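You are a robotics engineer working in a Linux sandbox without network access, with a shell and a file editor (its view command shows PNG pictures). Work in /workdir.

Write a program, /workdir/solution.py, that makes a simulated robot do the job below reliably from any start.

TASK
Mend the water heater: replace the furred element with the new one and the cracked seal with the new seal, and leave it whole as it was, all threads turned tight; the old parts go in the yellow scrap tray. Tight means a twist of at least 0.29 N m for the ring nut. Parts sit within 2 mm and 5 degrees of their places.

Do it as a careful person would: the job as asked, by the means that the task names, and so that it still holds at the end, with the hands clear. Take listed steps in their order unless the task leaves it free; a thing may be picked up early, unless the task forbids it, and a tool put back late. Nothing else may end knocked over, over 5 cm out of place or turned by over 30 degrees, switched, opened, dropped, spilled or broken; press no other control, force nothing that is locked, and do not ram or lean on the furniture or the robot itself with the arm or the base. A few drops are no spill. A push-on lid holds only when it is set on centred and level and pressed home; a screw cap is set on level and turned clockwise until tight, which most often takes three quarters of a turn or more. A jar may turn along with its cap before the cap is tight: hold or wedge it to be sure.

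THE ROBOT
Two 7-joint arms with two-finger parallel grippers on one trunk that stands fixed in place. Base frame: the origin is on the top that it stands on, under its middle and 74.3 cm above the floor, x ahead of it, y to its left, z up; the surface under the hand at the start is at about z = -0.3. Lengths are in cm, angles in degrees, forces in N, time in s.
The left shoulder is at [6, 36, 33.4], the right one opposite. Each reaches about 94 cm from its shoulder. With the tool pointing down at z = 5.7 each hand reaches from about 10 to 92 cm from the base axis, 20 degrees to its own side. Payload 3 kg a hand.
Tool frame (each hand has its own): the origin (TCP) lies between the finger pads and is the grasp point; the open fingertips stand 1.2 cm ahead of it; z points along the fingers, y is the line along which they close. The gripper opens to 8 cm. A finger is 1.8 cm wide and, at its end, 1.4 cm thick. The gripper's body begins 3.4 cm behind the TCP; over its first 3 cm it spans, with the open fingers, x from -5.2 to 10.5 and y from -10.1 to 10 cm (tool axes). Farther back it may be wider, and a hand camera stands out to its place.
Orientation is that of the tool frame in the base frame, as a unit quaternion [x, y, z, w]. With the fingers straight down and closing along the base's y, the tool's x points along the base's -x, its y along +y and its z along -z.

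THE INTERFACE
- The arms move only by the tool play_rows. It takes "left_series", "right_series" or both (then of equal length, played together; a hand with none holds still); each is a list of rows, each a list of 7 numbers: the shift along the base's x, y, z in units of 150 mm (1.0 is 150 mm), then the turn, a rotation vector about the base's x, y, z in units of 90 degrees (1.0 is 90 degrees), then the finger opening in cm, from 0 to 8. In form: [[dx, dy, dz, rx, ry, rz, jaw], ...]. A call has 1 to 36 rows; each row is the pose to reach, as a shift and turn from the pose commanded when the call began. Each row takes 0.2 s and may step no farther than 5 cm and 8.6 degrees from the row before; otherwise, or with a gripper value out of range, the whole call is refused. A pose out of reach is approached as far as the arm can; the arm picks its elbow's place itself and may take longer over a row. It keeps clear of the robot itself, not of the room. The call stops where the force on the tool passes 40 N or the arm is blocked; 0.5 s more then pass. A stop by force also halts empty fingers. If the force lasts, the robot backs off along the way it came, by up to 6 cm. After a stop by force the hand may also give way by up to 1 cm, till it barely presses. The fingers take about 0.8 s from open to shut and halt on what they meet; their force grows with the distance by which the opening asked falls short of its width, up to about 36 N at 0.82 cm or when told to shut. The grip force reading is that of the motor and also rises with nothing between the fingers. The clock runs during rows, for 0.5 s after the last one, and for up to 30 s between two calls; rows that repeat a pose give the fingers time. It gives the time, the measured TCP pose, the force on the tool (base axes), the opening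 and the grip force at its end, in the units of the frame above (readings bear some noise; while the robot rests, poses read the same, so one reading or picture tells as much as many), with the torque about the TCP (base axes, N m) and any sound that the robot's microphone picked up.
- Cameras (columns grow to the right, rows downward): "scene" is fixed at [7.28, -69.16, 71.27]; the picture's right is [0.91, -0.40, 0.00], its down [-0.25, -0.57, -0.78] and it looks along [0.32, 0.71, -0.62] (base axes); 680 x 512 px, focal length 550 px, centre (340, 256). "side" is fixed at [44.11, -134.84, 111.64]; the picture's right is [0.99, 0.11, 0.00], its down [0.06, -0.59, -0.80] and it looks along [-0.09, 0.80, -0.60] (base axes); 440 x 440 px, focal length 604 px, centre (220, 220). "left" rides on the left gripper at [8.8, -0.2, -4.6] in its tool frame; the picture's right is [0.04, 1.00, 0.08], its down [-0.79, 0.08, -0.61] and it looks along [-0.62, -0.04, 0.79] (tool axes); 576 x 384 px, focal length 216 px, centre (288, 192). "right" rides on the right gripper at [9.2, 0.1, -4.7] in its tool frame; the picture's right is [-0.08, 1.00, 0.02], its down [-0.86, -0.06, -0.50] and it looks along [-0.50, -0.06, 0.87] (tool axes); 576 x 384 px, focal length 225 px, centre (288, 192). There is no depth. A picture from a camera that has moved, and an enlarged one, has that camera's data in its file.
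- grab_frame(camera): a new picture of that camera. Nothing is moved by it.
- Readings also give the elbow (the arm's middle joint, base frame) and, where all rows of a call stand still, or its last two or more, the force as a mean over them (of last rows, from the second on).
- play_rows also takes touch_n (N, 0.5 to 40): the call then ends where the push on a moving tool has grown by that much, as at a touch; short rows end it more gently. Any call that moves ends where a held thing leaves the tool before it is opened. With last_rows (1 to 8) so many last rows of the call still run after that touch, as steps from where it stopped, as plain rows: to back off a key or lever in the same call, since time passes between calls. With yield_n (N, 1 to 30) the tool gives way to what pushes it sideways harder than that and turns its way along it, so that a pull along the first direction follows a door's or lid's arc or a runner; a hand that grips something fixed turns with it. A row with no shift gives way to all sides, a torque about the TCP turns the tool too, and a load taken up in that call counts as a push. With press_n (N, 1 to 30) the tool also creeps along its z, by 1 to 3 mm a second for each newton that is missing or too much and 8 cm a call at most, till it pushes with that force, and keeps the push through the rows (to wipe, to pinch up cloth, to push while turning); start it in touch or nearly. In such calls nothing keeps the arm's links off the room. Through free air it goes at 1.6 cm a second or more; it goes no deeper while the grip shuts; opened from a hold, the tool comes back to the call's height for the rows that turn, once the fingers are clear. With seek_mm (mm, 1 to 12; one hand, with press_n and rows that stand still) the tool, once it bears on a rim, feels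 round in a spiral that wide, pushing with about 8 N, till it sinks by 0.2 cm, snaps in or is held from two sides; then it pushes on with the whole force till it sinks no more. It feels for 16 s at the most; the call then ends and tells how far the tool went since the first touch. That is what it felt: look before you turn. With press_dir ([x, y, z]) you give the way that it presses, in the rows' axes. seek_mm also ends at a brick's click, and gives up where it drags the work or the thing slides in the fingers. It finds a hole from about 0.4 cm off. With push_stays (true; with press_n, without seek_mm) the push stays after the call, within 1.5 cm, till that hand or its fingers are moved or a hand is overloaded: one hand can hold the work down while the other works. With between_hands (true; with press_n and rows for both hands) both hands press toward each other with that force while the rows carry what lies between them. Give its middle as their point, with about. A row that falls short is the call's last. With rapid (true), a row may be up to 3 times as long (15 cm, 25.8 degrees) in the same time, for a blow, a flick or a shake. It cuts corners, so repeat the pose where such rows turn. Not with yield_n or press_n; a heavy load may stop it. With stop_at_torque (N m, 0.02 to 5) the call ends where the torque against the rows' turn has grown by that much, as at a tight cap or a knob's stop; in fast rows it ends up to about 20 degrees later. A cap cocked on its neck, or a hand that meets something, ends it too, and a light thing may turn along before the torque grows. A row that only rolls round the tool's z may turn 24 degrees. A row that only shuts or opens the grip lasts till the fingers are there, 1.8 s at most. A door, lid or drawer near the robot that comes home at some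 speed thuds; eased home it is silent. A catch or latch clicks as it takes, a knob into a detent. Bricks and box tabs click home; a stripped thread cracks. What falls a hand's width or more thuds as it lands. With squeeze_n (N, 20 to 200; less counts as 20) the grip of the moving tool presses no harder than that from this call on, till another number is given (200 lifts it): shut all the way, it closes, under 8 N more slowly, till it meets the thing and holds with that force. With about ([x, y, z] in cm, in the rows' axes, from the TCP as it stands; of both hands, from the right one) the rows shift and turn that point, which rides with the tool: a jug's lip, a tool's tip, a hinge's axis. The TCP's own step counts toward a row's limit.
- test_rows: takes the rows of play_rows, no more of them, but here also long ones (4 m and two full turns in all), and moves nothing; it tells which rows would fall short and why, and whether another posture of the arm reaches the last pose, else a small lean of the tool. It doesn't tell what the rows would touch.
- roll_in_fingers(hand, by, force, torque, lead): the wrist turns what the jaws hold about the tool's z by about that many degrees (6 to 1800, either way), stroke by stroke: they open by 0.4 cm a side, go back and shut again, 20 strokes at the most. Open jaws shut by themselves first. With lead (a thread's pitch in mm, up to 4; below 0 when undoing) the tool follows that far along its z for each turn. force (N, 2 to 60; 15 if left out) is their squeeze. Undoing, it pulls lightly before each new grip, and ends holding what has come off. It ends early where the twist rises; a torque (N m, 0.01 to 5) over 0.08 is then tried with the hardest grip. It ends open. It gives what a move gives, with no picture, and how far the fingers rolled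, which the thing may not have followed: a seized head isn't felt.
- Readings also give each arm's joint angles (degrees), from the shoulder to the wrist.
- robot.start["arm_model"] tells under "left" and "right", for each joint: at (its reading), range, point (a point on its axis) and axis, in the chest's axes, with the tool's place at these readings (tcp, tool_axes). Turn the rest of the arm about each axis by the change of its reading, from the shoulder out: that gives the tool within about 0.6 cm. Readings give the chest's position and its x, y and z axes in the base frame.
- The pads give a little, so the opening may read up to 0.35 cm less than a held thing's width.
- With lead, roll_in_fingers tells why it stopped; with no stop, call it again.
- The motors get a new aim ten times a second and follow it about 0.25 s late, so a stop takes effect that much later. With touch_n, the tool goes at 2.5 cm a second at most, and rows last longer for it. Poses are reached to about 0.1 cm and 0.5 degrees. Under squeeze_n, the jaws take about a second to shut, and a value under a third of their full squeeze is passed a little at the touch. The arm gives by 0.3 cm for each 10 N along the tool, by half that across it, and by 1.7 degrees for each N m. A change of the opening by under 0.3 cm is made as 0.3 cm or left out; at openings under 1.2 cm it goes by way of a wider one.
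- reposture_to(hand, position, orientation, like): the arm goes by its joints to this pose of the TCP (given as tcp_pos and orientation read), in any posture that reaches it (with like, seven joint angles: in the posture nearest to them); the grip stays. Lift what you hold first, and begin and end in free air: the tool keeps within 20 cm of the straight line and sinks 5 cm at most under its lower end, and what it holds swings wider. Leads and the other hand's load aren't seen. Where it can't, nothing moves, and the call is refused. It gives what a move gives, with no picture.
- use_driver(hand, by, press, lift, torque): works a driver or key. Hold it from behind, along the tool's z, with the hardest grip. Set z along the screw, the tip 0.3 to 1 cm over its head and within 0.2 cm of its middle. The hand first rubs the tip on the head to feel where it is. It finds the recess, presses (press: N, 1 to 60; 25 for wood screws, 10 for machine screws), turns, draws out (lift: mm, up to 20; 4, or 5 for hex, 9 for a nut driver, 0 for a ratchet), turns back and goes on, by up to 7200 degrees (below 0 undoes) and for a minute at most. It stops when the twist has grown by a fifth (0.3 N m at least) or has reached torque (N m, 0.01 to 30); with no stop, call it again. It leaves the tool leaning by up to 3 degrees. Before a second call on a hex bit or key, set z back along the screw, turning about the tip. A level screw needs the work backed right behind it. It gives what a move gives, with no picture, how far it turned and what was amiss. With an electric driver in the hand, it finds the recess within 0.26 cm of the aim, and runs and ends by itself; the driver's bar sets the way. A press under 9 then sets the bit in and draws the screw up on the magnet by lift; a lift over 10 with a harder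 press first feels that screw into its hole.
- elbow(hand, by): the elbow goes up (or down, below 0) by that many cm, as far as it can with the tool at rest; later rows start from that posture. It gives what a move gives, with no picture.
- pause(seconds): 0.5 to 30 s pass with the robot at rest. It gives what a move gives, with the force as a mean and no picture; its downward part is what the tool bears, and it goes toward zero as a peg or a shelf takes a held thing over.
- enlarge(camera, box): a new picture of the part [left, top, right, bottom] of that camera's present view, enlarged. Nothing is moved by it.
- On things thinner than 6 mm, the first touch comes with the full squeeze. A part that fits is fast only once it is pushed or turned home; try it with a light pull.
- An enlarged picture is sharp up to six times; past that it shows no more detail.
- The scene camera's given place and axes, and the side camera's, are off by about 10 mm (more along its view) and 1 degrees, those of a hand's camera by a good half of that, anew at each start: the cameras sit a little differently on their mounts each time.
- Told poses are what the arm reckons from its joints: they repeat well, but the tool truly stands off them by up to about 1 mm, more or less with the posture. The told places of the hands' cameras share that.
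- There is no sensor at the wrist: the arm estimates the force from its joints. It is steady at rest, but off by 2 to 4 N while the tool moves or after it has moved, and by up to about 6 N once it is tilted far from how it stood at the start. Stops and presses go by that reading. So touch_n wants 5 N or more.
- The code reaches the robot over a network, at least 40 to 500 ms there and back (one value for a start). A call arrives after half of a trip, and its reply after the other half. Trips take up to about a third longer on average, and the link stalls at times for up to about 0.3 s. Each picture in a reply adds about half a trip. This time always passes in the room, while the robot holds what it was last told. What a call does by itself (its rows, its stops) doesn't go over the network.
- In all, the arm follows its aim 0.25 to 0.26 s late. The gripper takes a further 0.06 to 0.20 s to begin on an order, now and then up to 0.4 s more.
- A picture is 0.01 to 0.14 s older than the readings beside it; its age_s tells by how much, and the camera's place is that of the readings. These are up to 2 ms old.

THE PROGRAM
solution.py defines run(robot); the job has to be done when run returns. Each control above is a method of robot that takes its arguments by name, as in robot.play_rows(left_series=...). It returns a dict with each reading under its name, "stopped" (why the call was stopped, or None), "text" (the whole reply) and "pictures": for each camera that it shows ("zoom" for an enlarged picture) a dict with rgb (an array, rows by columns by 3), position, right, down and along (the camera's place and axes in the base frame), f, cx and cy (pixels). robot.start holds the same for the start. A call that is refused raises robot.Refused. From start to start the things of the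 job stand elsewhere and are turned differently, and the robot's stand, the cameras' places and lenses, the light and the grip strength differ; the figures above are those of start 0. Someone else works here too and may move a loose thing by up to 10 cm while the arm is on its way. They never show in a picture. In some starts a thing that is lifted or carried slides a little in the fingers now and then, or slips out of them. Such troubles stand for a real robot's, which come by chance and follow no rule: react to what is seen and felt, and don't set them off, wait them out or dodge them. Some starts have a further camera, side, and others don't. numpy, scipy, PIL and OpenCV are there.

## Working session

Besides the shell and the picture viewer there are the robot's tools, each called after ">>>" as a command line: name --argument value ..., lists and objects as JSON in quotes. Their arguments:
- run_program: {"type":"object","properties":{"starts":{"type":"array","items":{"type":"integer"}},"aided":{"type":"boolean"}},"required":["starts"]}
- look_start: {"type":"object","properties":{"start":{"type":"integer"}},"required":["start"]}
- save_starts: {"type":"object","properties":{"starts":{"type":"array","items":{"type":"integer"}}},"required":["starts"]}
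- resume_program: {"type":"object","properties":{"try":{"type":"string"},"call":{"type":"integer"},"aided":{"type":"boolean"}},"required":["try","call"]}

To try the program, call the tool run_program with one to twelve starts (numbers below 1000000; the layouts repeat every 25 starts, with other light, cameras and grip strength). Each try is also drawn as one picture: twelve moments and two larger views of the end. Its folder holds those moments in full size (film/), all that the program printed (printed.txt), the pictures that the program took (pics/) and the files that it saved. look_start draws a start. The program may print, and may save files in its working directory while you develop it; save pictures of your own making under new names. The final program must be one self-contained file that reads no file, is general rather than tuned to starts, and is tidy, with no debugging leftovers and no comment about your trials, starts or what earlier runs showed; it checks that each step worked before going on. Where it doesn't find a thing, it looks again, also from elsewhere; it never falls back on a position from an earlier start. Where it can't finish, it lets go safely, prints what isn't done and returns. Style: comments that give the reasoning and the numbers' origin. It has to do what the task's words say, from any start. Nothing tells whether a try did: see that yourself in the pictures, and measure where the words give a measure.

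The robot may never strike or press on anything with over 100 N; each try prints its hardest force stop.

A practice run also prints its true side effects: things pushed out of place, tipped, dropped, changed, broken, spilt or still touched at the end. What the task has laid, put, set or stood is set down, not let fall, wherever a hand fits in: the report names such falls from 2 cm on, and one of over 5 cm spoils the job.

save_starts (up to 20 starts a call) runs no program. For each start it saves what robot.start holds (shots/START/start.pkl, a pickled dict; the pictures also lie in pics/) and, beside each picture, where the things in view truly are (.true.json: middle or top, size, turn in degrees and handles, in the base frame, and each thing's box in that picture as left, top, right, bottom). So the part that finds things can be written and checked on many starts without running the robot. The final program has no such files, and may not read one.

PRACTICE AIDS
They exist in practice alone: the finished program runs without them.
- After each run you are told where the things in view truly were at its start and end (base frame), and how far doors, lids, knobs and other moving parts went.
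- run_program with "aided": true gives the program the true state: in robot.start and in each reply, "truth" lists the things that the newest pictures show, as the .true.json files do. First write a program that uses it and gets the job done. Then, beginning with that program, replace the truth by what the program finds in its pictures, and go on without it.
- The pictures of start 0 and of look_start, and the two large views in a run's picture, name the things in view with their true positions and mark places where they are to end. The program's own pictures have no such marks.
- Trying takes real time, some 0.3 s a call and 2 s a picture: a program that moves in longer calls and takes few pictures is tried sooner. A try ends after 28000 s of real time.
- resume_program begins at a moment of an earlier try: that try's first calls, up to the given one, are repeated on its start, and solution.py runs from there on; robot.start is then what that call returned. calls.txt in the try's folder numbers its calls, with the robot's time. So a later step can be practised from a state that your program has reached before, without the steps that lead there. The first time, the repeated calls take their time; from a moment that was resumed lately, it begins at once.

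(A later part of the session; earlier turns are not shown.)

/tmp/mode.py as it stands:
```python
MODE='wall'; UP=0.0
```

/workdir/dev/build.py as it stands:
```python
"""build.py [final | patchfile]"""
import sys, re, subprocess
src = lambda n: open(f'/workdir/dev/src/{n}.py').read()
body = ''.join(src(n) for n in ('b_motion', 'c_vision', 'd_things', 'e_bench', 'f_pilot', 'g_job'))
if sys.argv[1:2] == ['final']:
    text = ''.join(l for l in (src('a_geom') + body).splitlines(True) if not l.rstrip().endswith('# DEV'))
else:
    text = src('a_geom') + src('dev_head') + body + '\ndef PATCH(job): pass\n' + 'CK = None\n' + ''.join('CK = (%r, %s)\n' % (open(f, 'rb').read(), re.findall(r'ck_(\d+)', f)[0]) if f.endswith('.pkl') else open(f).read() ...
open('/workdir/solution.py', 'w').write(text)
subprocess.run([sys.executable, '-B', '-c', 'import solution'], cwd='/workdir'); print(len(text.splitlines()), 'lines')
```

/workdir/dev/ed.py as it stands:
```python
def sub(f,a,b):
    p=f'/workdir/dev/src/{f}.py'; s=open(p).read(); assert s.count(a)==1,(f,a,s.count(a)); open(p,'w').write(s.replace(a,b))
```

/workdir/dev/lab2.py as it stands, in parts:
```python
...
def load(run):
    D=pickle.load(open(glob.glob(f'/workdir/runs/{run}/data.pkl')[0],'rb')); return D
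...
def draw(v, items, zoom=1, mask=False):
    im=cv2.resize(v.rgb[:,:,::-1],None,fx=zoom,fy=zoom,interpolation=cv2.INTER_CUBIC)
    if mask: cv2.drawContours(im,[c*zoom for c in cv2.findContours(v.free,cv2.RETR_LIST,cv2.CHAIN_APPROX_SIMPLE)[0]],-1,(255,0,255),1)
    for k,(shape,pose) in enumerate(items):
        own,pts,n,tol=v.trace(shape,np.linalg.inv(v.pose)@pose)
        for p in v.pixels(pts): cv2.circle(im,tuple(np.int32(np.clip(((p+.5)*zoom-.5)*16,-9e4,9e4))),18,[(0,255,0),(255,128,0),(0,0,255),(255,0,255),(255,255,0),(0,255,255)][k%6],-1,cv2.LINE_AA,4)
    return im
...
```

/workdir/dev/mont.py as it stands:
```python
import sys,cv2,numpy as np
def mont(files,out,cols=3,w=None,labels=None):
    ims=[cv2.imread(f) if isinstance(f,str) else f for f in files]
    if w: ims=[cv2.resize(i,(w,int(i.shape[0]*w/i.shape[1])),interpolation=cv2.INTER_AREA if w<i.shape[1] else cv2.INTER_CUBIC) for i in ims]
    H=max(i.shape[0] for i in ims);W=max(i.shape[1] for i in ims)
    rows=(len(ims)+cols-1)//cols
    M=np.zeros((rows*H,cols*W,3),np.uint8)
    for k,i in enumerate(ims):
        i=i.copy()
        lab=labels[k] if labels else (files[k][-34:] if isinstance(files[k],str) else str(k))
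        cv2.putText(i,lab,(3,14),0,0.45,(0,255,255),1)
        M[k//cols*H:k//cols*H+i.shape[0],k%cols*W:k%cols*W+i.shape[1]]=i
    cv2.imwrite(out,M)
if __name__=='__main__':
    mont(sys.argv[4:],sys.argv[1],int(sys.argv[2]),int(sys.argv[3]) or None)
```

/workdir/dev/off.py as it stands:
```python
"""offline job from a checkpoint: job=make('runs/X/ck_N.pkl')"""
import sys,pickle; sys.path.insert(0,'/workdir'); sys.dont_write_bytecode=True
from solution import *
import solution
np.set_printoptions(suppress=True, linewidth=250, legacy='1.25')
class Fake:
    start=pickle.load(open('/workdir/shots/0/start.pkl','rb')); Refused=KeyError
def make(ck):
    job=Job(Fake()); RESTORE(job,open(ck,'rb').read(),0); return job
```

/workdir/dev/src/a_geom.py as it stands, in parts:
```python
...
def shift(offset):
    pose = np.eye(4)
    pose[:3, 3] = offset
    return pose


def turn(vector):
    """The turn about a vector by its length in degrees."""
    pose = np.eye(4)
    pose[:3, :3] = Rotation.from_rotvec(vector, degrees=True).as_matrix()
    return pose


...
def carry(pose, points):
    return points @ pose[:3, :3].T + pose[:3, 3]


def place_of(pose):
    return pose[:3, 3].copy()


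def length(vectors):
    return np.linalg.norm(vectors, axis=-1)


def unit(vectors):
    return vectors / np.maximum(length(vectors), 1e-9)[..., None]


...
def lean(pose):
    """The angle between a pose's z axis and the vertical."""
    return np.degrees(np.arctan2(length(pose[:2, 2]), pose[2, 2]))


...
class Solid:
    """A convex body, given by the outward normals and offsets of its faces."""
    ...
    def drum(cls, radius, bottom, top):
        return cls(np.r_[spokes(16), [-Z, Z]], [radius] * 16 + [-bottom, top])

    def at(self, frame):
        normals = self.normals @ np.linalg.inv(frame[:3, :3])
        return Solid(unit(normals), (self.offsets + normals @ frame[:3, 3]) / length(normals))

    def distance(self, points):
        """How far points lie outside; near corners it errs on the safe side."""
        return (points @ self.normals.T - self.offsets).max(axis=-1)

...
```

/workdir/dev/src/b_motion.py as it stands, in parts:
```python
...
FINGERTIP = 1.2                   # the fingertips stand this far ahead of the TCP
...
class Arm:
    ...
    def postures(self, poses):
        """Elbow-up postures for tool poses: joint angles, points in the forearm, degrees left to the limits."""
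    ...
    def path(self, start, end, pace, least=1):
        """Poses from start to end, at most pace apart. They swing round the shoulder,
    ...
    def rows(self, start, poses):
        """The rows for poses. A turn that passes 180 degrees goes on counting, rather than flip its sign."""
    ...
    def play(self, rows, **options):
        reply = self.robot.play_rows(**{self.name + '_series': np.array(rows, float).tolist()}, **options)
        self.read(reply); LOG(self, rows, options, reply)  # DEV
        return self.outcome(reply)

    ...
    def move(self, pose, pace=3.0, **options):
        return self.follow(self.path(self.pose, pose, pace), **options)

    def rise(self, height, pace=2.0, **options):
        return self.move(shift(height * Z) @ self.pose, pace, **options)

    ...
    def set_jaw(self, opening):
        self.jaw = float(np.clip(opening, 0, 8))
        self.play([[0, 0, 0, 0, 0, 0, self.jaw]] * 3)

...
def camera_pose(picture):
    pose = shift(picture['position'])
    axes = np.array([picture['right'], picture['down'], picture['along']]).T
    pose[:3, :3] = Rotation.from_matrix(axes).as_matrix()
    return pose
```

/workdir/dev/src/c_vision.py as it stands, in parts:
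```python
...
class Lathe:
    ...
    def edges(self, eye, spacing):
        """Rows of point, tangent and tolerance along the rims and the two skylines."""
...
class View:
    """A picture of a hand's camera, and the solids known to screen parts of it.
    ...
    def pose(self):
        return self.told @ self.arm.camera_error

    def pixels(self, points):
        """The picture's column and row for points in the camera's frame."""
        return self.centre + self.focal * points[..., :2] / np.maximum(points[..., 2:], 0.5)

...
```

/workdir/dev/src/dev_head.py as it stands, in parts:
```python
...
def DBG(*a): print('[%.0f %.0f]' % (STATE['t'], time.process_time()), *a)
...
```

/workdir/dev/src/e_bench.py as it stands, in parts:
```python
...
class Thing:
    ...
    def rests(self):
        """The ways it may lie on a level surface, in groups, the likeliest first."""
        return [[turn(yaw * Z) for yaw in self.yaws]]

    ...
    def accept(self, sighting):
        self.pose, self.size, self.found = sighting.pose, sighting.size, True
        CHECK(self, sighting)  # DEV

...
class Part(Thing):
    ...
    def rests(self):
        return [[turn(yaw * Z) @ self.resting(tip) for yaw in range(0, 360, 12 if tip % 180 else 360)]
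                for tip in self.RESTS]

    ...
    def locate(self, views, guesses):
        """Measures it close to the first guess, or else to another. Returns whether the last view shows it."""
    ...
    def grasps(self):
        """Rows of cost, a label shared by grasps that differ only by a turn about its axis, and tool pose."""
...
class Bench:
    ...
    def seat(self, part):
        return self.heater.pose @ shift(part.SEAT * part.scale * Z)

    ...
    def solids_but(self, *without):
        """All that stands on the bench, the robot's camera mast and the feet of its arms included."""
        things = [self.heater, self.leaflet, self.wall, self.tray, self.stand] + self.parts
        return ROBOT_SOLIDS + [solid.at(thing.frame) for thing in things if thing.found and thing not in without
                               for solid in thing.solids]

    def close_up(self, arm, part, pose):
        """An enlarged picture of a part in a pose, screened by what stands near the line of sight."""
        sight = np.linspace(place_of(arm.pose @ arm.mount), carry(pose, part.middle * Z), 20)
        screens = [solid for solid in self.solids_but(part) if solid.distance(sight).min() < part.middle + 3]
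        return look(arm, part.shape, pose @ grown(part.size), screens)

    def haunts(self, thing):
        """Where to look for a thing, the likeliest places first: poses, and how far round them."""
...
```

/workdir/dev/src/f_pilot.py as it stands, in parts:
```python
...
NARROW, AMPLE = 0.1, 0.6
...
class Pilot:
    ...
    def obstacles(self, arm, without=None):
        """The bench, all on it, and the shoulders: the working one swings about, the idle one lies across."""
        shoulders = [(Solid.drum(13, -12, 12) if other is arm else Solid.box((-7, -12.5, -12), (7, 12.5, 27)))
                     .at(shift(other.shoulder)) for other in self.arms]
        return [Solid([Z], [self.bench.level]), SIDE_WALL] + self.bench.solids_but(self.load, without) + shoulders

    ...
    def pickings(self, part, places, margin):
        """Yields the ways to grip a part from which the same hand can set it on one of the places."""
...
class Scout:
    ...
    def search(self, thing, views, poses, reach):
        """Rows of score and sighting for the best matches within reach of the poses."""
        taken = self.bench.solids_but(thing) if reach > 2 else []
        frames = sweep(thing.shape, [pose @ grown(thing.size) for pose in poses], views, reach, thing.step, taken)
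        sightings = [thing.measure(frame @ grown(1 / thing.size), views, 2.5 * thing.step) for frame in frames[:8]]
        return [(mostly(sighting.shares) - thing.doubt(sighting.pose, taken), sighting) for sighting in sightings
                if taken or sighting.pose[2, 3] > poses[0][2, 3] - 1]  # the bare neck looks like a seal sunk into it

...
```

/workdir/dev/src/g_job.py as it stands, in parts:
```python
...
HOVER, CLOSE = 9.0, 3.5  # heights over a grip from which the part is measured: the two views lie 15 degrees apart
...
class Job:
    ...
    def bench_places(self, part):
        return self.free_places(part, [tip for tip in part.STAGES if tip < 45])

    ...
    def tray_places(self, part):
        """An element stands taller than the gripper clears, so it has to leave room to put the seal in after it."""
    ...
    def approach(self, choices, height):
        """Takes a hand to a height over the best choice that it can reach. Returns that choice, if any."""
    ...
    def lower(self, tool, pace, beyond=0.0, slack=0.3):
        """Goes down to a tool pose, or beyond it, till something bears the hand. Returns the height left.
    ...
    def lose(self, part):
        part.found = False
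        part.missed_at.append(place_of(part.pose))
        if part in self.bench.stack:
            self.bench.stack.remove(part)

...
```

```bash
cd /workdir && grep -v "^\[[0-9 ]*\]       [rl] " runs/073_start305/log.txt | sed -n '/== fit the new element/,$p' | cut -c1-200 | head -60
```

```text
[464 53] == fit the new element call 217
[469 53]   survey 1 []
[474 54]    straighten right [-10. -21.  13. 133.   5.  68.   0.] [  2. -20.   2. 133.   1.  67.   4.]
[496 55]   heater [0.94]
[496 55]   saw#49 heater  [36.09 -3.34 -0.27] lean 0.0 yaw -6.2 s 1.051 [0.96 0.93] ERR [-0.01 -0.04  0.03] tilt 0 dyaw -0.2
[503 55]   heater [0.94]
[503 55]   saw#50 heater  [36.2  -3.4   0.01] lean 0.0 yaw -6.3 s 1.059 [0.94 0.93 0.93] ERR [ 0.1  -0.1   0.41] tilt 0 dyaw -0.3
[509 55]   heater [0.93]
[509 55]   saw#51 heater  [36.16 -3.34 -0.24] lean 0.0 yaw -6.4 s 1.058 [0.93 0.94 0.93 0.94] ERR [ 0.06 -0.04  0.14] tilt 0 dyaw -0.4
[514 56]   heater [0.94]
[514 56]   saw#52 heater  [36.16 -3.33 -0.29] lean 0.0 yaw -6.4 s 1.059 [0.93 0.93 0.93 0.94 0.96] ERR [ 0.06 -0.03  0.11] tilt 0 dyaw -0.4
[519 56]   heater [0.94]
[519 56]   saw#53 heater  [36.16 -3.34 -0.31] lean 0.0 yaw -6.4 s 1.061 [0.92 0.92 0.94 0.95 0.97 0.92] ERR [ 0.06 -0.04  0.11] tilt 0 dyaw -0.4
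[524 57]   heater [0.93]
[524 57]   saw#54 heater  [36.16 -3.34 -0.33] lean 0.0 yaw -6.3 s 1.061 [0.93 0.93 0.93 0.94 0.96 0.93 0.91] ERR [ 0.06 -0.04  0.09] tilt 0 dyaw -0.3
[524 57]    straighten left [ 34.  -0.  13. 120.  16.  74.  43.] [ 21.  -0.  26. 120.  16.  74.  43.]
[534 57]   go left [ 25.9 -32.7  10.6] [-135.0, array([0., 0., 0.])] cost 15.0 [10.9  0.   0. ]
[536 57]   saw#55 new element  [ 25.94 -32.59  -0.34] lean 0.3 yaw -0.0 s 1.058 [0.94] ERR [ 0.01 -0.09 -0.23] tilt 0 dyaw 46.0
[539 57]   saw#56 new element  [ 25.97 -32.57  -0.36] lean 0.4 yaw -0.0 s 1.058 [0.91 0.95] ERR [ 0.03 -0.08 -0.25] tilt 0 dyaw 46.0
[539 57]   saw#56 new element pins [ 25.97 -32.57  -0.36] lean 0.4 yaw -45.9 s 1.058 [1. 1.] ERR [ 0.03 -0.08 -0.25] tilt 0 dyaw 0.1
[542 57]    lower False -0.04
[546 57]   saw#57 new element  [ 25.95 -32.49   1.68] lean 0.2 yaw -45.9 s 1.058 [0.96] ERR [ 0.03  0.02 -0.2 ] tilt 0 dyaw 0.1
[546 57]    in hand [-0.01 -0.02 -0.07] [ 0.  -0.5 -0. ]
[546 58]    route 0 34 [[26, -33, 13], [27, -27, 13], [27, -21, 13], [25, -16, 13], [25, -11, 13], [29, -7, 25], [34, -4, 26]]
Trying again to fit the new element: stopped in row 15 (left hand): the held thing left the tool.
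[558 58] == fit the new element call 266
[575 58]   survey 1 ['new element']
[579 58]   survey 2 ['new element']
[587 58]    straighten right [  17.   -4.   47.   97.  -11.   79. -114.] [  34.   -3.   31.   97.  -12.   79. -113.]
[589 58]   survey 3 ['new element']
[593 58]   survey 4 ['new element']
[593 60]   find new element 1.5 [(0.7, [36.0, -3.0, 9.0]), (0.64, [36.0, -2.0, 7.0]), (0.62, [36.0, -3.0, 4.0])]
[593 60]   find new element 15 [(0.48, [32.0, -2.0, -0.0])]
[593 62]   find new element 15 [(0.88, [19.0, -31.0, 1.0]), (0.8, [21.0, -28.0, 2.0]), (0.69, [13.0, -25.0, 1.0])]
[593 63]   saw#62 new element  [ 19.26 -30.87   1.26] lean 84.2 yaw 132.1 s 1.058 [0.86 0.92 0.81 0.87 0.95] ERR [ 0.14 -0.23 -0.03] tilt 85 dyaw -7.9
Trying again to fit the new element: no hand can get at the new element.
[606 65] == fit the new element call 288
[614 65]    straighten right [-15. -38.  33. 122.  22. 106.  12.] [  7. -32.  18. 123.  15. 102.  22.]
[616 65]   survey 1 ['new element']
[620 65]   survey 2 ['new element']
[628 66]    straighten right [  12.   -5.   51.   98.  -10.   79. -115.] [  34.   -3.   31.   97.  -13.   79. -114.]
[630 66]   survey 3 ['new element']
[634 66]   survey 4 ['new element']
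[634 67]   find new element 1.5 [(0.66, [36.0, -3.0, 4.0]), (0.64, [36.0, -2.0, 9.0]), (0.63, [36.0, -2.0, 6.0])]
[634 67]   find new element 15 [(0.68, [19.0, -27.0, -0.0])]
[634 69]   find new element 15 [(0.88, [19.0, -31.0, 1.0]), (0.81, [21.0, -28.0, 1.0]), (0.75, [14.0, -20.0, 2.0])]
[634 69]   saw#67 new element  [ 19.18 -30.89   1.13] lean 83.8 yaw 132.0 s 1.058 [0.87 0.92 0.75 0.86 0.94] ERR [ 0.08 -0.23 -0.12] tilt 85 dyaw -8.0
Trying again to fit the new element: no hand can get at the new element.
[646 71] == fit the new element call 308
[654 71]    straighten right [ -7. -35.  28. 123.  20. 103.  17.] [  7. -32.  18. 124.  15. 101.  23.]
[655 71]   survey 1 ['new element']
[660 71]   survey 2 ['new element']
[668 71]    straighten right [  12.   -5.   51.   98.  -10.   79. -116.] [  34.   -4.   31.   98.  -12.   79. -114.]
[670 71]   survey 3 ['new element']
[674 71]   survey 4 ['new element']
[674 73]   find new element 1.5 [(0.67, [36.0, -2.0, 9.0]), (0.65, [36.0, -2.0, 7.0]), (0.63, [36.0, -3.0, 4.0])]
[674 73]   find new element 15 [(0.68, [19.0, -28.0, 0.0])]
[674 76]   find new element 15 [(0.9, [19.0, -31.0, 1.0]), (0.77, [21.0, -28.0, 2.0]), (0.77, [14.0, -20.0, 2.0])]
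[674 76]   saw#72 new element  [ 19.21 -30.87   1.14] lean 83.5 yaw 132.0 s 1.058 [0.87 0.88 0.8  0.91 0.95] ERR [ 0.12 -0.22 -0.08] tilt 85 dyaw -8.0
Trying again to fit the new element: no hand can get at the new element.
```

```bash
cd /workdir && grep "== " runs/073_start304/log.txt | cut -c1-80; cat > dev/exp_seal.py <<'E'
def PATCH(job):
    def run():
        b, p = job.bench, job.pilot; part = b.old_seal
        choice = job.approach(p.pickings(part, job.tray_places(part), AMPLE), HOVER)
        arm = job.arm; grip = np.linalg.inv(choice.place) @ choice.tool
        tool = part.pose @ grip
        if MODE == 'outside':
            tool[:2, 3] = part.pose[:2, 3]; tool[2, 3] -= 0.15; arm.set_jaw(6.5)
        else:
            arm.set_jaw(part.opening); tool[2, 3] += UP
        arm.move(shift(3 * Z) @ tool); job.lower(tool, 0.5); STATE['all'] = True
        arm.set_jaw(0); b.close_up(arm, part, part.pose)
        far = 2 * place_of(part.pose) - place_of(tool); far[2] = part.pose[2, 3]
        axis = unit(np.cross(place_of(tool) - far, Z))
        for k in range(1, 11):
            if MODE == 'peel': goal = shift(0.1 * k * Z) @ shift(far) @ turn(2 * k * axis) @ shift(-far) @ tool
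            else: goal = shift(0.2 * k * Z) @ tool
            prev = tool if k == 1 else last
            arm.play(arm.rows(prev, [goal, goal, goal])); last = goal
            b.close_up(arm, part, part.pose); t = TRUTH['cracked seal']; DBG(k, t['centre'], t.get('tilt'))
    job.run = run
E
echo "MODE='wall'; UP=0.0" > /tmp/mode.py; python3 dev/build.py dev/exp_seal.py /tmp/mode.py runs/073_start304/ck_137.pkl 2>&1 | tail -1; ls runs/073_start304/*.pkl
```

```text
[0 0] == find the heater and the parts call 0
[76 20] == take the ring nut off call 47
[232 23] == put the furred element in the tray call 113
[282 31] == put the cracked seal in the tray call 139
[330 39] == fit the new seal call 166
[377 45] == fit the new element call 193
[428 49] == screw the ring nut on tight call 221
[621 51] == see that the old parts are still in the tray call 305
FileNotFoundError: [Errno 2] No such file or directory: 'runs/073_start304/ck_137.pkl'
runs/073_start304/ck_113.pkl
runs/073_start304/ck_139.pkl
runs/073_start304/ck_166.pkl
runs/073_start304/ck_193.pkl
runs/073_start304/ck_221.pkl
runs/073_start304/ck_305.pkl
runs/073_start304/ck_47.pkl
runs/073_start304/data.pkl
```

```bash
cd /workdir && python3 dev/build.py dev/exp_seal.py /tmp/mode.py runs/073_start304/ck_139.pkl 2>&1 | tail -1
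```

```text
1831 lines
```

>>> resume_program --try "073_start304" --call 139 --aided true

```text
start 304: the program ran to its end; ended at 313 s after 29 calls; force stops 0; side effects: wj ht old seal is still touched; picture: runs/074_start304/film.png
truly, at the start (base frame, cm): new seal middle [20.8, 4.9, 0.2], turned -166.0 degrees; new element middle [32.0, -28.8, 6.0], turned -151.0 degrees; ring nut middle [33.2, 2.8, 12.2], turned -95.0 degrees; furred element middle [33.2, 2.8, 10.6], turned -95.0 degrees; yellow scrap tray top [35.7, 22.7, 0.1], turned -96.0 degrees; leaflet middle [63.7, 34.0, 14.1], turned -95.0 degrees; yellow scrap tray middle [35.7, 22.7, 1.2], turned -96.0 degrees; element stand middle [34.6, -12.2, 4.4], turned -111.0 degrees
truly, at the end (base frame, cm): new seal middle [20.8, 4.9, 0.2], turned -166.0 degrees; new element middle [32.0, -28.8, 6.0], turned -151.0 degrees; ring nut middle [57.3, -6.3, 1.4], turned 31.0 degrees; furred element middle [30.8, 23.0, 6.4], turned -57.0 degrees; cracked seal middle [33.1, 2.8, 14.2], turned -96.0 degrees; yellow scrap tray top [35.7, 22.7, 0.1], turned -96.0 degrees; element stand middle [34.6, -12.2, 4.4], turned -111.0 degrees; yellow scrap tray middle [35.7, 22.7, 1.2], turned -96.0 degrees
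[313 6] end elbow (36.4, 312.7) press None
```

```bash
cd /workdir && d=$(ls -d runs/* | tail -1); cut -c1-150 $d/log.txt; rm -f /tmp/m.png; python3 dev/lab2.py 4 380 $(basename $d):0,2,3,4,5,6,7,10
```

```text
[291 6]   go right [30.9  2.3 13.4] [100.0, array([0., 0., 0.])] cost 2.1 [1.7 2.3 0. ]
[296 6]       r [30.82, 2.3, 13.38] F [-0.3, 0.3, 0.9] T -0.09 gap 1.77 0.0 [ 25   7  31 146  -7  28 -38] [6.0]   
[296 6]    lower False 0.02
[298 6]       r [30.83, 2.32, 13.41] F [-1.3, 0.2, 0.8] T 0.04 gap 0.41 28.9 [ 25   7  31 146  -7  28 -39] []   [0 0 0]
[299 6]       r [30.87, 2.31, 13.57] F [0.1, 0.6, -0.1] T -0.03 gap 0.41 29.2 [ 25   6  31 146  -7  29 -39] []   [0.  0.  0.2]
[299 6] 1 [33.1, 2.8, 12.4] 1
[301 6]       r [30.86, 2.3, 13.78] F [-0.6, -0.1, 0.5] T -0.05 gap 0.41 28.7 [ 25   6  32 146  -6  29 -39] []   [0.  0.  0.2]
[301 6] 2 [33.1, 2.8, 12.6] 2
[302 6]       r [30.87, 2.33, 13.99] F [-0.2, 0.1, -0.9] T -0.08 gap 0.41 29.3 [ 24   6  32 146  -6  29 -39] []   [0.  0.  0.2]
[302 6] 3 [33.1, 2.8, 12.8] 2
[304 6]       r [30.87, 2.31, 14.18] F [-0.1, 0.0, -0.2] T -0.1 gap 0.41 28.8 [ 24   6  32 146  -6  30 -40] []   [0.  0.  0.2]
[304 6] 4 [33.1, 2.8, 13.0] 2
[305 6]       r [30.86, 2.31, 14.38] F [-0.6, 0.4, -0.7] T -0.09 gap 0.41 29.1 [ 24   5  32 146  -5  30 -40] []   [0.  0.  0.2]
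[305 6] 5 [33.1, 2.8, 13.2] 2
[307 6]       r [30.88, 2.31, 14.63] F [-0.9, -0.1, -1.4] T -0.07 gap 0.41 29.2 [ 24   5  32 146  -5  30 -40] []   [0.  0.  0.2]
[307 6] 6 [33.1, 2.8, 13.4] 2
[308 6]       r [30.84, 2.3, 14.82] F [-1.5, -0.3, -0.9] T -0.05 gap 0.41 29.1 [ 24   4  32 146  -4  30 -40] []   [0.  0.  0.2]
[308 6] 7 [33.1, 2.8, 13.6] 1
[310 6]       r [30.85, 2.31, 15.02] F [-0.2, 0.5, -1.3] T -0.11 gap 0.41 29.4 [ 24   4  32 146  -4  31 -41] []   [0.  0.  0.2]
[310 6] 8 [33.1, 2.8, 13.8] 1
[311 6]       r [30.87, 2.3, 15.19] F [-0.2, 0.7, -1.2] T -0.06 gap 0.41 28.8 [ 24   4  32 146  -4  31 -41] []   [0.  0.  0.2]
[311 6] 9 [33.1, 2.8, 14.0] 1
[313 6]       r [30.86, 2.32, 15.39] F [-0.9, 0.8, -1.1] T -0.1 gap 0.41 28.6 [ 24   3  32 146  -3  31 -41] []   [0.  0.  0.2]
[313 6] 10 [33.1, 2.8, 14.2] 1
[313 6] end elbow (36.4, 312.7) press None
```

View /tmp/m.png

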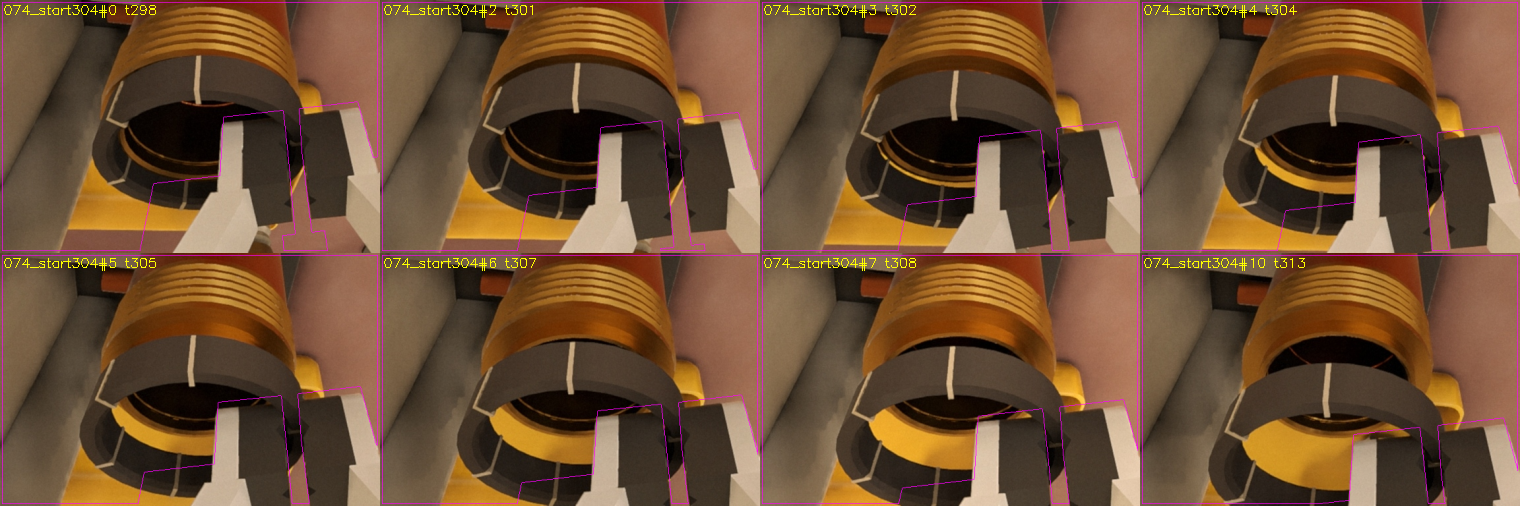

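```bash
cd /workdir && cat > dev/exp_seal.py <<'E'
def PATCH(job):
    def run():
        b, p = job.bench, job.pilot; part = b.old_seal
        choice = job.approach(p.pickings(part, job.tray_places(part), AMPLE), HOVER)
        arm = job.arm; grip = np.linalg.inv(choice.place) @ choice.tool
        side = np.sign(choice.label[1])
        for dx, out, up, pace, opt in TRIALS:
            tool = shift(up * Z) @ part.pose @ grip @ shift((dx, out * side, 0))
            arm.set_jaw(part.opening)
            arm.move(shift(2 * Z) @ tool); arm.move(tool, 0.5)
            arm.set_jaw(0); gap = arm.gap
            b.close_up(arm, part, part.pose); t0 = TRUTH['cracked seal']
            stopped = arm.rise(1.0, pace=pace, **opt); z = arm.pose[2, 3] - tool[2, 3]
            b.close_up(arm, part, part.pose); t = TRUTH['cracked seal']
            DBG('TRIAL', dx, out, up, pace, opt, 'gap', gap, t0['centre'], t0.get('tilt'), '->', stopped, round(z, 2), t['centre'], t.get('tilt'))
            job.lower(part.pose @ grip, 0.12); arm.set_jaw(part.opening); arm.rise(2)
    job.run = run
E
cat > /tmp/mode.py <<'E'
T=dict(touch_n=10)
TRIALS=[(0,0,0,.5,T),(0,0,0.2,.5,T),(0,.15,0,.5,T),(0,-.15,0,.5,T),(.2,0,0,.5,T),(0,.15,0,.1,T),(0,.15,0.2,.1,T),(0,-.15,0.2,.5,T),(0,-.25,0,.5,T),(0,0,-.1,.5,T),(0,.15,0.2,.5,T)]
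E
python3 dev/build.py dev/exp_seal.py /tmp/mode.py runs/073_start304/ck_139.pkl 2>&1 | tail -1
```

```text
1828 lines
```

>>> resume_program --try "073_start304" --call 139 --aided true

```text
start 304: the program ran to its end; ended at 436 s after 116 calls; force stops 0; side effects: none; picture: runs/075_start304/film.png
truly, at the start (base frame, cm): new seal middle [20.8, 4.9, 0.2], turned -166.0 degrees; new element middle [32.0, -28.8, 6.0], turned -151.0 degrees; ring nut middle [33.2, 2.8, 12.2], turned -95.0 degrees; furred element middle [33.2, 2.8, 10.6], turned -95.0 degrees; yellow scrap tray top [35.7, 22.7, 0.1], turned -96.0 degrees; leaflet middle [63.7, 34.0, 14.1], turned -95.0 degrees; yellow scrap tray middle [35.7, 22.7, 1.2], turned -96.0 degrees; element stand middle [34.6, -12.2, 4.4], turned -111.0 degrees
truly, at the end (base frame, cm): new seal middle [20.8, 4.9, 0.2], turned -166.0 degrees; new element middle [32.0, -28.8, 6.0], turned -151.0 degrees; ring nut middle [57.3, -6.3, 1.4], turned 31.0 degrees; furred element middle [30.8, 23.0, 6.4], turned -57.0 degrees; cracked seal middle [33.2, 2.8, 12.3], turned -109.0 degrees; yellow scrap tray top [35.7, 22.7, 0.1], turned -96.0 degrees; element stand middle [34.6, -12.2, 4.4], turned -111.0 degrees; yellow scrap tray middle [35.7, 22.7, 1.2], turned -96.0 degrees
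[436 4] end elbow (36.41, 435.8) press None
```

```bash
cd /workdir && d=$(ls -d runs/* | tail -1); grep "TRIAL\|\[10\]" $d/log.txt | cut -c1-150
```

```text
[297 4]       r [30.94, 2.28, 14.4] F [-0.8, -0.3, -1.6] T 0.0 gap 0.41 29.5 [ 25   5  32 146  -6  30 -39] [10]   
[297 4] TRIAL 0 0 0 0.5 {'touch_n': 10} gap 0.41 [33.1, 2.8, 12.3] 0 -> False 1.04 [33.2, 2.7, 13.2] 0
[313 4]       r [30.88, 2.29, 14.52] F [0.3, -0.2, -1.5] T -0.11 gap 0.41 29.6 [ 25   5  32 146  -6  30 -40] [10]   
[313 4] TRIAL 0 0 0.2 0.5 {'touch_n': 10} gap 0.44 [33.1, 2.8, 12.4] 1 -> False 0.96 [33.1, 2.8, 13.4] 1
[326 4]       r [30.83, 2.27, 13.84] F [0.1, 0.9, -0.4] T -0.08 gap 0.46 28.6 [ 24   6  32 146  -7  30 -39] [10] the force on the tool   
[326 4] TRIAL 0 0.15 0 0.5 {'touch_n': 10} gap 0.46 [33.1, 2.8, 12.5] 1 -> True 0.48 [33.1, 2.7, 12.8] 3
[338 4]       r [30.97, 2.32, 14.36] F [0.3, -0.5, -0.8] T 0.02 gap 0.46 29.1 [ 24   5  32 146  -5  30 -40] [10]   
[338 4] TRIAL 0 -0.15 0 0.5 {'touch_n': 10} gap 0.46 [33.2, 2.8, 12.5] 1 -> False 1.0 [33.2, 2.8, 13.4] 0
[352 4]       r [30.99, 2.31, 13.83] F [-0.6, -0.5, 0.7] T 0.02 gap 0.48 28.9 [ 24   6  32 146  -6  29 -41] [10] the force on the tool   
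[352 4] TRIAL 0.2 0 0 0.5 {'touch_n': 10} gap 0.48 [33.2, 2.8, 12.5] 1 -> True 0.47 [33.2, 2.7, 12.9] 3
[364 4]       r [30.87, 2.36, 13.86] F [3.6, 1.1, -2.0] T -0.1 gap 0.46 29.0 [ 24   6  32 146  -7  29 -39] [10] the force on the tool   
[364 4] TRIAL 0 0.15 0 0.1 {'touch_n': 10} gap 0.46 [33.1, 2.8, 12.3] 0 -> True 0.5 [33.2, 2.8, 12.6] 4
[378 4]       r [30.93, 2.4, 14.19] F [0.6, -0.3, -0.3] T 0.04 gap 0.46 28.9 [ 24   6  32 146  -6  29 -39] [10] the force on the tool   
[378 4] TRIAL 0 0.15 0.2 0.1 {'touch_n': 10} gap 0.46 [33.2, 2.8, 12.3] 0 -> True 0.63 [33.2, 2.8, 12.8] 5
[391 4]       r [31.04, 2.38, 14.53] F [-2.1, 1.0, -0.6] T -0.08 gap 0.44 28.9 [ 24   5  32 145  -5  30 -40] [10]   
[391 4] TRIAL 0 -0.15 0.2 0.5 {'touch_n': 10} gap 0.46 [33.2, 2.8, 12.3] 0 -> False 0.97 [33.3, 2.8, 13.2] 0
[405 4]       r [31.1, 2.41, 14.41] F [-1.4, -0.8, -1.0] T -0.1 gap 0.46 29.0 [ 24   6  32 145  -6  30 -39] [10]   
[405 4] TRIAL 0 -0.25 0 0.5 {'touch_n': 10} gap 0.46 [33.2, 2.8, 12.3] 0 -> False 1.05 [33.4, 2.8, 13.3] 1
[418 4]       r [30.81, 2.31, 14.25] F [0.0, 0.7, 0.0] T -0.03 gap 0.46 29.2 [ 24   5  32 146  -6  30 -39] [10]   
[418 4] TRIAL 0 0 -0.1 0.5 {'touch_n': 10} gap 0.46 [33.2, 2.8, 12.3] 0 -> False 0.99 [33.1, 2.7, 13.1] 1
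[430 4]       r [30.95, 2.38, 14.28] F [-0.4, -0.8, 0.3] T -0.08 gap 0.46 29.1 [ 24   5  32 146  -6  30 -39] [10] the force on the tool   
[430 4] TRIAL 0 0.15 0.2 0.5 {'touch_n': 10} gap 0.46 [33.1, 2.8, 12.3] 0 -> True 0.72 [33.2, 2.8, 12.7] 6
```

```bash
cd /workdir && python3 - <<'E'
import sys; sys.path.insert(0,'dev')
from ed import sub
sub('e_bench','''        # the heater's spigot stands 0.3 cm high inside it.
        return [(cost, FINGERTIP + over, side * 2.17 * self.scale) for cost, over in ((0, 0.3), (2, 0.5)) for side in (1, -1)]
''','''        # the heater's spigot stands 0.3 cm high inside it. Aiming 0.2 cm inside the wall's middle
        # pushes its far side clear of the spigot, where it would catch and twist out of the fingers.
        aside = 2.17 * self.scale - 0.2
        return [(cost, FINGERTIP + over, side * aside) for cost, over in ((0, 0.3), (2, 0.5)) for side in (1, -1)]
''')
sub('g_job','''            grip = np.linalg.inv(part.pose) @ tool

''','''            grip = np.linalg.inv(part.pose) @ tool
        if isinstance(part, Seal) and part in self.bench.stack:
            part.pose = self.bench.seat(part)  # so low a ring shows its height and lean less surely than the heater

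''')
E
python3 dev/build.py; cat runs/072_start304/pics/194_right.json | head -c 600; cat > /tmp/t3.py <<'E'
import sys,json; sys.path.insert(0,'/workdir/dev')
from off import *
from mont import mont
job=make('runs/073_start304/ck_139.pkl'); b=job.bench; arm=job.arm
def pic(n):
    j=json.load(open(f'runs/072_start304/pics/{n}.json')); j['rgb']=cv2.imread(f'runs/072_start304/pics/{n}.png')[:,:,::-1]; return j
j=pic('194_right'); print(j.keys())
E
python3 /tmp/t3.py
```

```text
1812 lines
{"position": [26.0, -15.94, 54.99], "right": [0.0685, 0.9965, 0.0479], "down": [0.9631, -0.0787, 0.2575], "along": [0.2603, 0.0285, -0.9651], "f": 218.8, "cx": 288.0, "cy": 192.0, "age_s": 0.048}dict_keys(['position', 'right', 'down', 'along', 'f', 'cx', 'cy', 'age_s', 'rgb'])
```

```bash
cd /workdir && cat > /tmp/t3.py <<'E'
import sys,json; sys.path.insert(0,'/workdir/dev')
from off import *
from mont import mont
import lab2
job=make('runs/073_start304/ck_139.pkl'); b=job.bench; arm=job.arm
D=lab2.load('073_start304'); arm.mount=np.linalg.inv(D[5]['tool'])@camera_pose(D[5]['pic']); arm.gap=1.0
def pic(n):
    j=json.load(open(f'runs/072_start304/pics/{n}.json')); j['rgb']=cv2.imread(f'runs/072_start304/pics/{n}.png')[:,:,::-1]; return j
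def V(n):
    p=pic(n); v=View(arm,p); v.rgb=p['rgb']; return v
views=[V(f'{n}_right') for n in (194,198,203,206)]
s=b.old_seal; b.old_element.pose[:2,3]=(31.1,20.7); s.pose=shift(2*Z)@s.pose; job.lose(s)
sus=[]
for poses,reach in b.haunts(s):
    fresh=job.scout.search(s,views,poses,reach); sus+=fresh
    print(reach,len(poses),[(round(c,2),np.round(place_of(x.pose)).tolist(),round(lean(x.pose))) for c,x in sorted(fresh,key=lambda e:-e[0])[:4]])
c,x=max(sus,key=lambda e:e[0]); print(x.shares)
z=V('212_zoom'); print(s.locate(views+[z],[x.pose]), place_of(s.pose), lean(s.pose))
true=shift((30.4,14.1,1.8))
ims=[]
for v in views:
    px=v.pixels(carry(np.linalg.inv(v.pose),place_of(true))).astype(int); im=v.rgb[max(0,px[1]-40):px[1]+40,px[0]-60:px[0]+60,::-1]; ims.append(np.ascontiguousarray(im))
ims.append(lab2.draw(z,[(s.shape,s.frame)]))
mont(ims,'/tmp/m.png',3,500)
E
rm -f /tmp/m.png; python3 /tmp/t3.py
```

```text
1.5 1 [(0.67, [33.0, 3.0, 11.0], 9)]
15 1 [(-0.19, [21.0, 5.0, -0.0], 3)]
15 30 [(-0.17, [21.0, 5.0, 0.0], 23), (-0.2, [21.0, 5.0, 0.0], 22), (-0.21, [21.0, 5.0, 0.0], 21), (-0.23, [21.0, 5.0, 0.0], 26)]
15 30 [(0.68, [21.0, 5.0, 2.0], 42), (-0.19, [21.0, 5.0, 1.0], 43), (-0.2, [21.0, 5.0, 1.0], 41), (-0.2, [21.0, 5.0, 1.0], 43)]
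12 15 [(0.63, [31.0, 27.0, -0.0], 7), (0.55, [57.0, 56.0, 0.0], 7), (0.51, [70.0, 8.0, -0.0], 1), (0.45, [31.0, -12.0, -0.0], 3)]
12 450 [(-0.19, [21.0, 5.0, 0.0], 22), (-0.2, [21.0, 5.0, 0.0], 24), (-0.21, [21.0, 5.0, 0.0], 22), (-0.23, [21.0, 5.0, 0.0], 24)]
12 450 [(0.88, [66.0, -52.0, 1.0], 50), (0.65, [55.0, -59.0, 1.0], 38), (0.47, [12.0, -29.0, 1.0], 51), (0.4, [13.0, -56.0, 1.0], 51)]
[0.97 0.97 0.   0.79]
True [ 66.13 -51.2    0.8 ] 52.21845414941188
```

View /tmp/m.png

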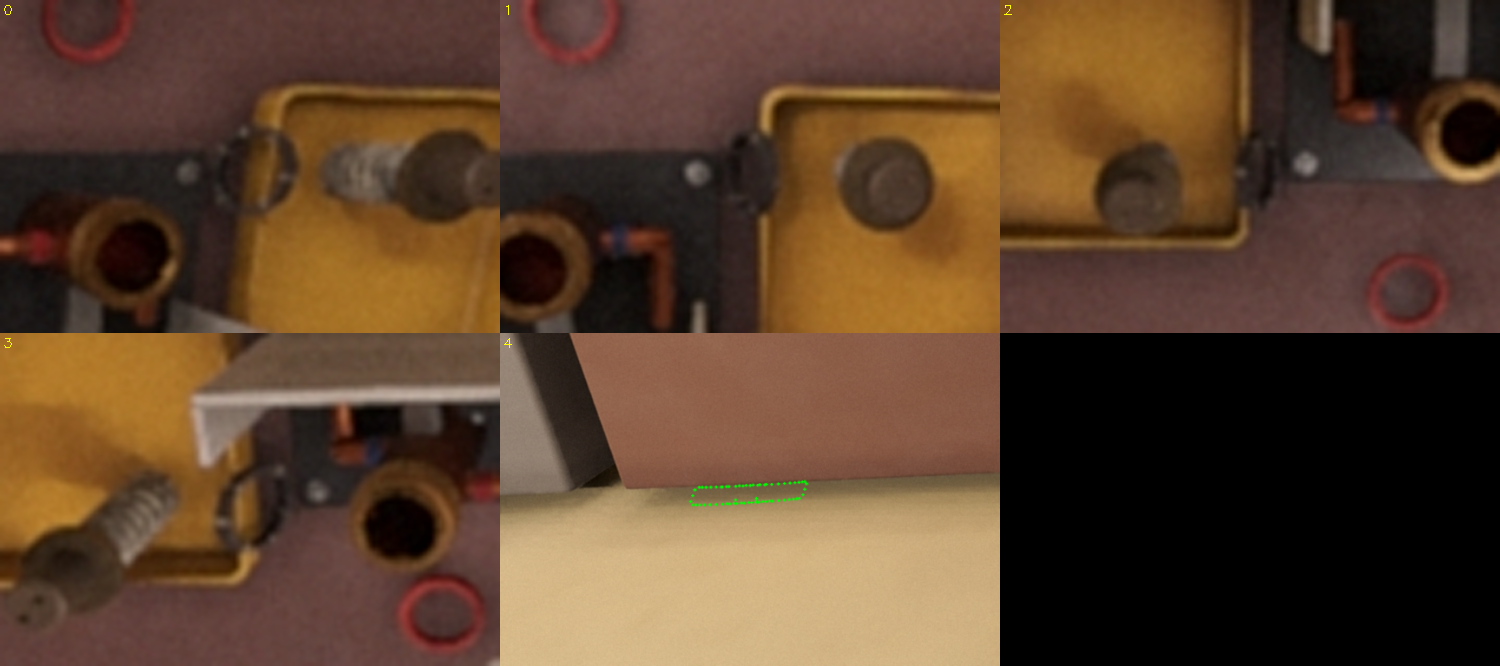

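```bash
cd /workdir && python3 - <<'E'
import sys; sys.path.insert(0,'dev')
from ed import sub
sub('e_bench','''        """A sighting that reaches deep into something else has probably borrowed that thing's edges."""
        depth = -min((solid.distance(carry(pose, self.hull)).min() for solid in solids), default=0)
        if self.twin and self.twin.found and length(carry(pose - self.twin.pose, self.middle * Z)) < 1.5:
            return 1.0
''','''        """A sighting that reaches deep into something else has probably borrowed that thing's edges.
        One that leans with nothing to prop it up, or that is its twin, is false."""
        depth = -min((solid.distance(carry(pose, self.hull)).min() for solid in solids), default=0)
        if depth < -1.5 and min(abs(lean(pose) - tip) for tip in self.RESTS) > 15:
            return 1.0
        if self.twin and self.twin.found and length(carry(pose - self.twin.pose, self.middle * Z)) < 1.5:
            return 1.0
''')
sub('e_bench','''    RESTS    the leans at which it may come to lie; STAGES, those at which it may be set down
''','''    RESTS    the leans at which it lies by itself; PROPPED, those to look for against other things
    STAGES   the leans at which it may be set down
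''')
sub('e_bench','''                for tip in self.RESTS]''','''                for tip in self.RESTS + self.PROPPED]''')
sub('e_bench','''    RESTS, STAGES = (0, 180, 90, 20, 160), (0, 10, 20, 90, 100)''','''    RESTS, PROPPED, STAGES = (0, 180, 90), (20, 160), (0, 10, 20, 90, 100)''')
sub('e_bench','''85 degrees from upright, unless one end is propped up.
    RESTS, STAGES = (0, 85, 70, 100), (0, 85)''','''85 degrees from upright.
    RESTS, PROPPED, STAGES = (0, 85), (70, 100), (0, 85)''')
sub('e_bench','''    RESTS, STAGES = (0, 25, 45), (0,)''','''    RESTS, PROPPED, STAGES = (0,), (25, 45), (0,)''')
sub('e_bench','''        self.pose, self.size, self.middle, self.found = None, np.ones(3), 0.0, False
''','''        self.pose, self.size, self.middle, self.found = None, np.ones(3), 0.0, False
        self.twin = None                                 # another thing of the same shape
''')
sub('e_bench','''        self.twin = None     # the other part of the same shape
''','')
sub('f_pilot','''        taken = self.bench.solids_but(thing) if reach > 2 else []
''','''        taken = self.bench.solids_but(thing) if reach > 2 else []
        if taken and thing.twin and thing.twin.found:  # it would draw every frame to itself
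            taken.append(Solid.drum(2, -1, 5).at(shift(place_of(thing.twin.pose))))
''')
E
python3 dev/build.py; sed -i '/^z=V/,$d' /tmp/t3.py; cat >> /tmp/t3.py <<'E'
s.accept(x); job.pilot.load=None
for margin in (AMPLE,NARROW):
    for c in itertools.islice(job.pilot.pickings(s, job.tray_places(s), margin),3): print(margin, round(c.cost,1), c.arm.name, np.round(c.label,2))
    for c in itertools.islice(job.pilot.pickings(s, job.bench_places(s), margin),3): print('bench',margin, round(c.cost,1), c.arm.name, np.round(c.label,2))
E
python3 /tmp/t3.py
cat > /tmp/t4.py <<'E'
import sys; sys.path.insert(0,'/workdir/dev')
from off import *
job=make('runs/073_start305/ck_288.pkl'); b=job.bench; p=job.pilot; e=b.new_element; e.found=True
print(place_of(e.pose), e.pose[:3,2])
G=e.grasps(); print(len(G))
for arm in p.arms:
    solids=p.obstacles(arm)
    J,F,S=arm.postures([g[2] for g in G])
    for g,j,f,s in zip(G,J,F,S):
        if s>2 and g[1][0]>6 and g[1][2]%20==0:
            hand=carry(g[2],arm.body_points); hand=np.r_[hand,hand+HOVER*Z]
            d=[sol.distance(hand).min() for sol in solids]; l=[sol.distance(f).min() for sol in solids[:-2]]
            print(arm.name,np.round(g[1],1),round(s),'body',round(min(d),1),np.argmin(d),'link',round(min(l),1),np.argmin(l))
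E
python3 /tmp/t4.py | head -60
```

```text
1818 lines
1.5 1 [(0.67, [33.0, 3.0, 11.0], 9)]
15 1 [(0.45, [31.0, -1.0, -1.0], 1)]
15 30 [(0.62, [30.0, 14.0, 1.0], 26), (0.53, [31.0, -12.0, 1.0], 31), (0.44, [37.0, -11.0, 1.0], 25), (0.44, [31.0, -0.0, 0.0], 24)]
15 30 [(0.71, [31.0, 14.0, 2.0], 50), (0.69, [31.0, 13.0, 2.0], 46), (0.65, [31.0, 14.0, 2.0], 41), (0.63, [42.0, -0.0, 2.0], 46)]
12 15 [(0.63, [31.0, 27.0, -0.0], 7), (0.55, [57.0, 56.0, 0.0], 7), (0.51, [70.0, 8.0, -0.0], 1), (0.48, [26.0, 6.0, -0.0], 1)]
12 450 [(0.6, [57.0, 56.0, 1.0], 27), (0.6, [31.0, 27.0, 1.0], 24), (0.59, [31.0, 27.0, 1.0], 26), (0.57, [31.0, 27.0, 1.0], 25)]
12 450 [(0.89, [66.0, -47.0, 2.0], 51), (0.88, [66.0, -52.0, 1.0], 50), (0.88, [68.0, -33.0, 2.0], 50), (0.86, [67.0, -36.0, 1.0], 50)]
[0.93 0.97 0.   0.78]
[ 19.26460933 -30.87365861   1.28287554] [-0.68517437  0.72125467  0.10162577]
72
right [ 10.9   0.  -40. ] 3 body -1.6 31 link 8.4 4
left [  10.9    0.  -140. ] 22 body -5.2 4 link 8.2 4
left [  10.9    0.  -120. ] 37 body -5.2 4 link 7.6 4
left [  10.9    0.  -100. ] 46 body -5.2 4 link 11.3 4
left [ 10.9   0.  -80. ] 50 body -4.1 31 link 12.4 3
left [ 10.9   0.  -60. ] 51 body -2.9 31 link 10.5 2
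left [ 10.9   0.  -40. ] 42 body -1.3 31 link 8.1 3
left [10.9  0.  60. ] 11 body -2.9 31 link 10.5 2
left [10.9  0.  80. ] 42 body -4.1 31 link 12.4 3
left [ 10.9   0.  100. ] 46 body -5.2 4 link 11.3 4
left [ 10.9   0.  120. ] 37 body -5.2 4 link 7.6 4
left [ 10.9   0.  140. ] 22 body -5.2 4 link 8.2 4
left [   6.7    0.  -120. ] 31 body -5.2 4 link 7.2 4
left [   6.7    0.  -100. ] 41 body -5.2 4 link 9.2 4
left [  6.7   0.  -80. ] 46 body -5.2 4 link 13.5 10
left [  6.7   0.  -60. ] 48 body -5.1 4 link 11.8 2
left [  6.7   0.  -40. ] 42 body -4.6 4 link 9.8 2
left [ 6.7  0.  60. ] 17 body -5.1 4 link 11.8 2
left [ 6.7  0.  80. ] 46 body -5.2 4 link 13.5 10
left [  6.7   0.  100. ] 41 body -5.2 4 link 9.2 4
left [  6.7   0.  120. ] 31 body -5.2 4 link 7.2 4
```

```bash
cd /workdir && python3 - <<'E'
import sys; sys.path.insert(0,'dev')
from ed import sub
sub('e_bench','''                slant = 180 - lean(tool)
                if slant < 58 and abs(tool[2, 1]) < (0.35 if level == 0 else 0.1):
                    rows.append((cost + slant / 4, (height, aside, tilt), tool))
''','''                slant, list_ = 180 - lean(tool), abs(tool[2, 1])
                if slant < 58 and list_ < 0.35:
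                    rows.append((cost + slant / 4 + 30 * list_, (height, aside, tilt), tool))
'''.replace('list_','dip').replace('''abs(tool[2, 1])
''','''abs(tool[2, 1])  # of the fingers, and of their closing line
'''))
sub('e_bench','''        for group in rests[:3]:  # all that''','''        for group in rests[:len(thing.RESTS)]:  # all that''')
sub('e_bench','''    SPREADS = (1, 1, 0, 0, 0, 5)  # how far a first guess at its pose may be off
''','''    SPREADS = (1, 1, 0, 0, 0, 5)  # how far a first guess at its pose may be off
    RESTS = (0,)                  # the leans at which it lies by itself
''')
sub('e_bench','''    RESTS    the leans at which it lies by itself; PROPPED, those to look for against other things
    STAGES   the leans at which it may be set down
''','''    PROPPED  the leans at which it may lie against something; STAGES, those at which it may be set down
''')
E
python3 dev/build.py; python3 /tmp/t3.py; cat > /tmp/t4.py <<'E'
import sys; sys.path.insert(0,'/workdir/dev')
from off import *
job=make('runs/073_start305/ck_288.pkl'); b=job.bench; p=job.pilot; e=b.new_element; e.found=True; e.unsure=True
for margin in (AMPLE,NARROW):
  for places in (job.bench_places,job.turning_places):
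    for c in itertools.islice(p.pickings(e, places(e), margin),3): print(margin, places.__name__, round(c.cost,1), c.arm.name, np.round(c.label,2), np.round(c.tool[:3,2],2))
E
python3 /tmp/t4.py
```

```text
1818 lines
1.5 1 [(0.67, [33.0, 3.0, 11.0], 9)]
15 1 [(0.45, [31.0, -1.0, -1.0], 1)]
15 30 [(0.62, [30.0, 14.0, 1.0], 26), (0.53, [31.0, -12.0, 1.0], 31), (0.44, [37.0, -11.0, 1.0], 25), (0.44, [31.0, -0.0, 0.0], 24)]
15 30 [(0.71, [31.0, 14.0, 2.0], 50), (0.69, [31.0, 13.0, 2.0], 46), (0.65, [31.0, 14.0, 2.0], 41), (0.63, [42.0, -0.0, 2.0], 46)]
12 15 [(0.63, [31.0, 27.0, -0.0], 7), (0.55, [57.0, 56.0, 0.0], 7), (0.51, [70.0, 8.0, -0.0], 1), (0.48, [26.0, 6.0, -0.0], 1)]
[0.75 0.71 0.62 0.67]
```

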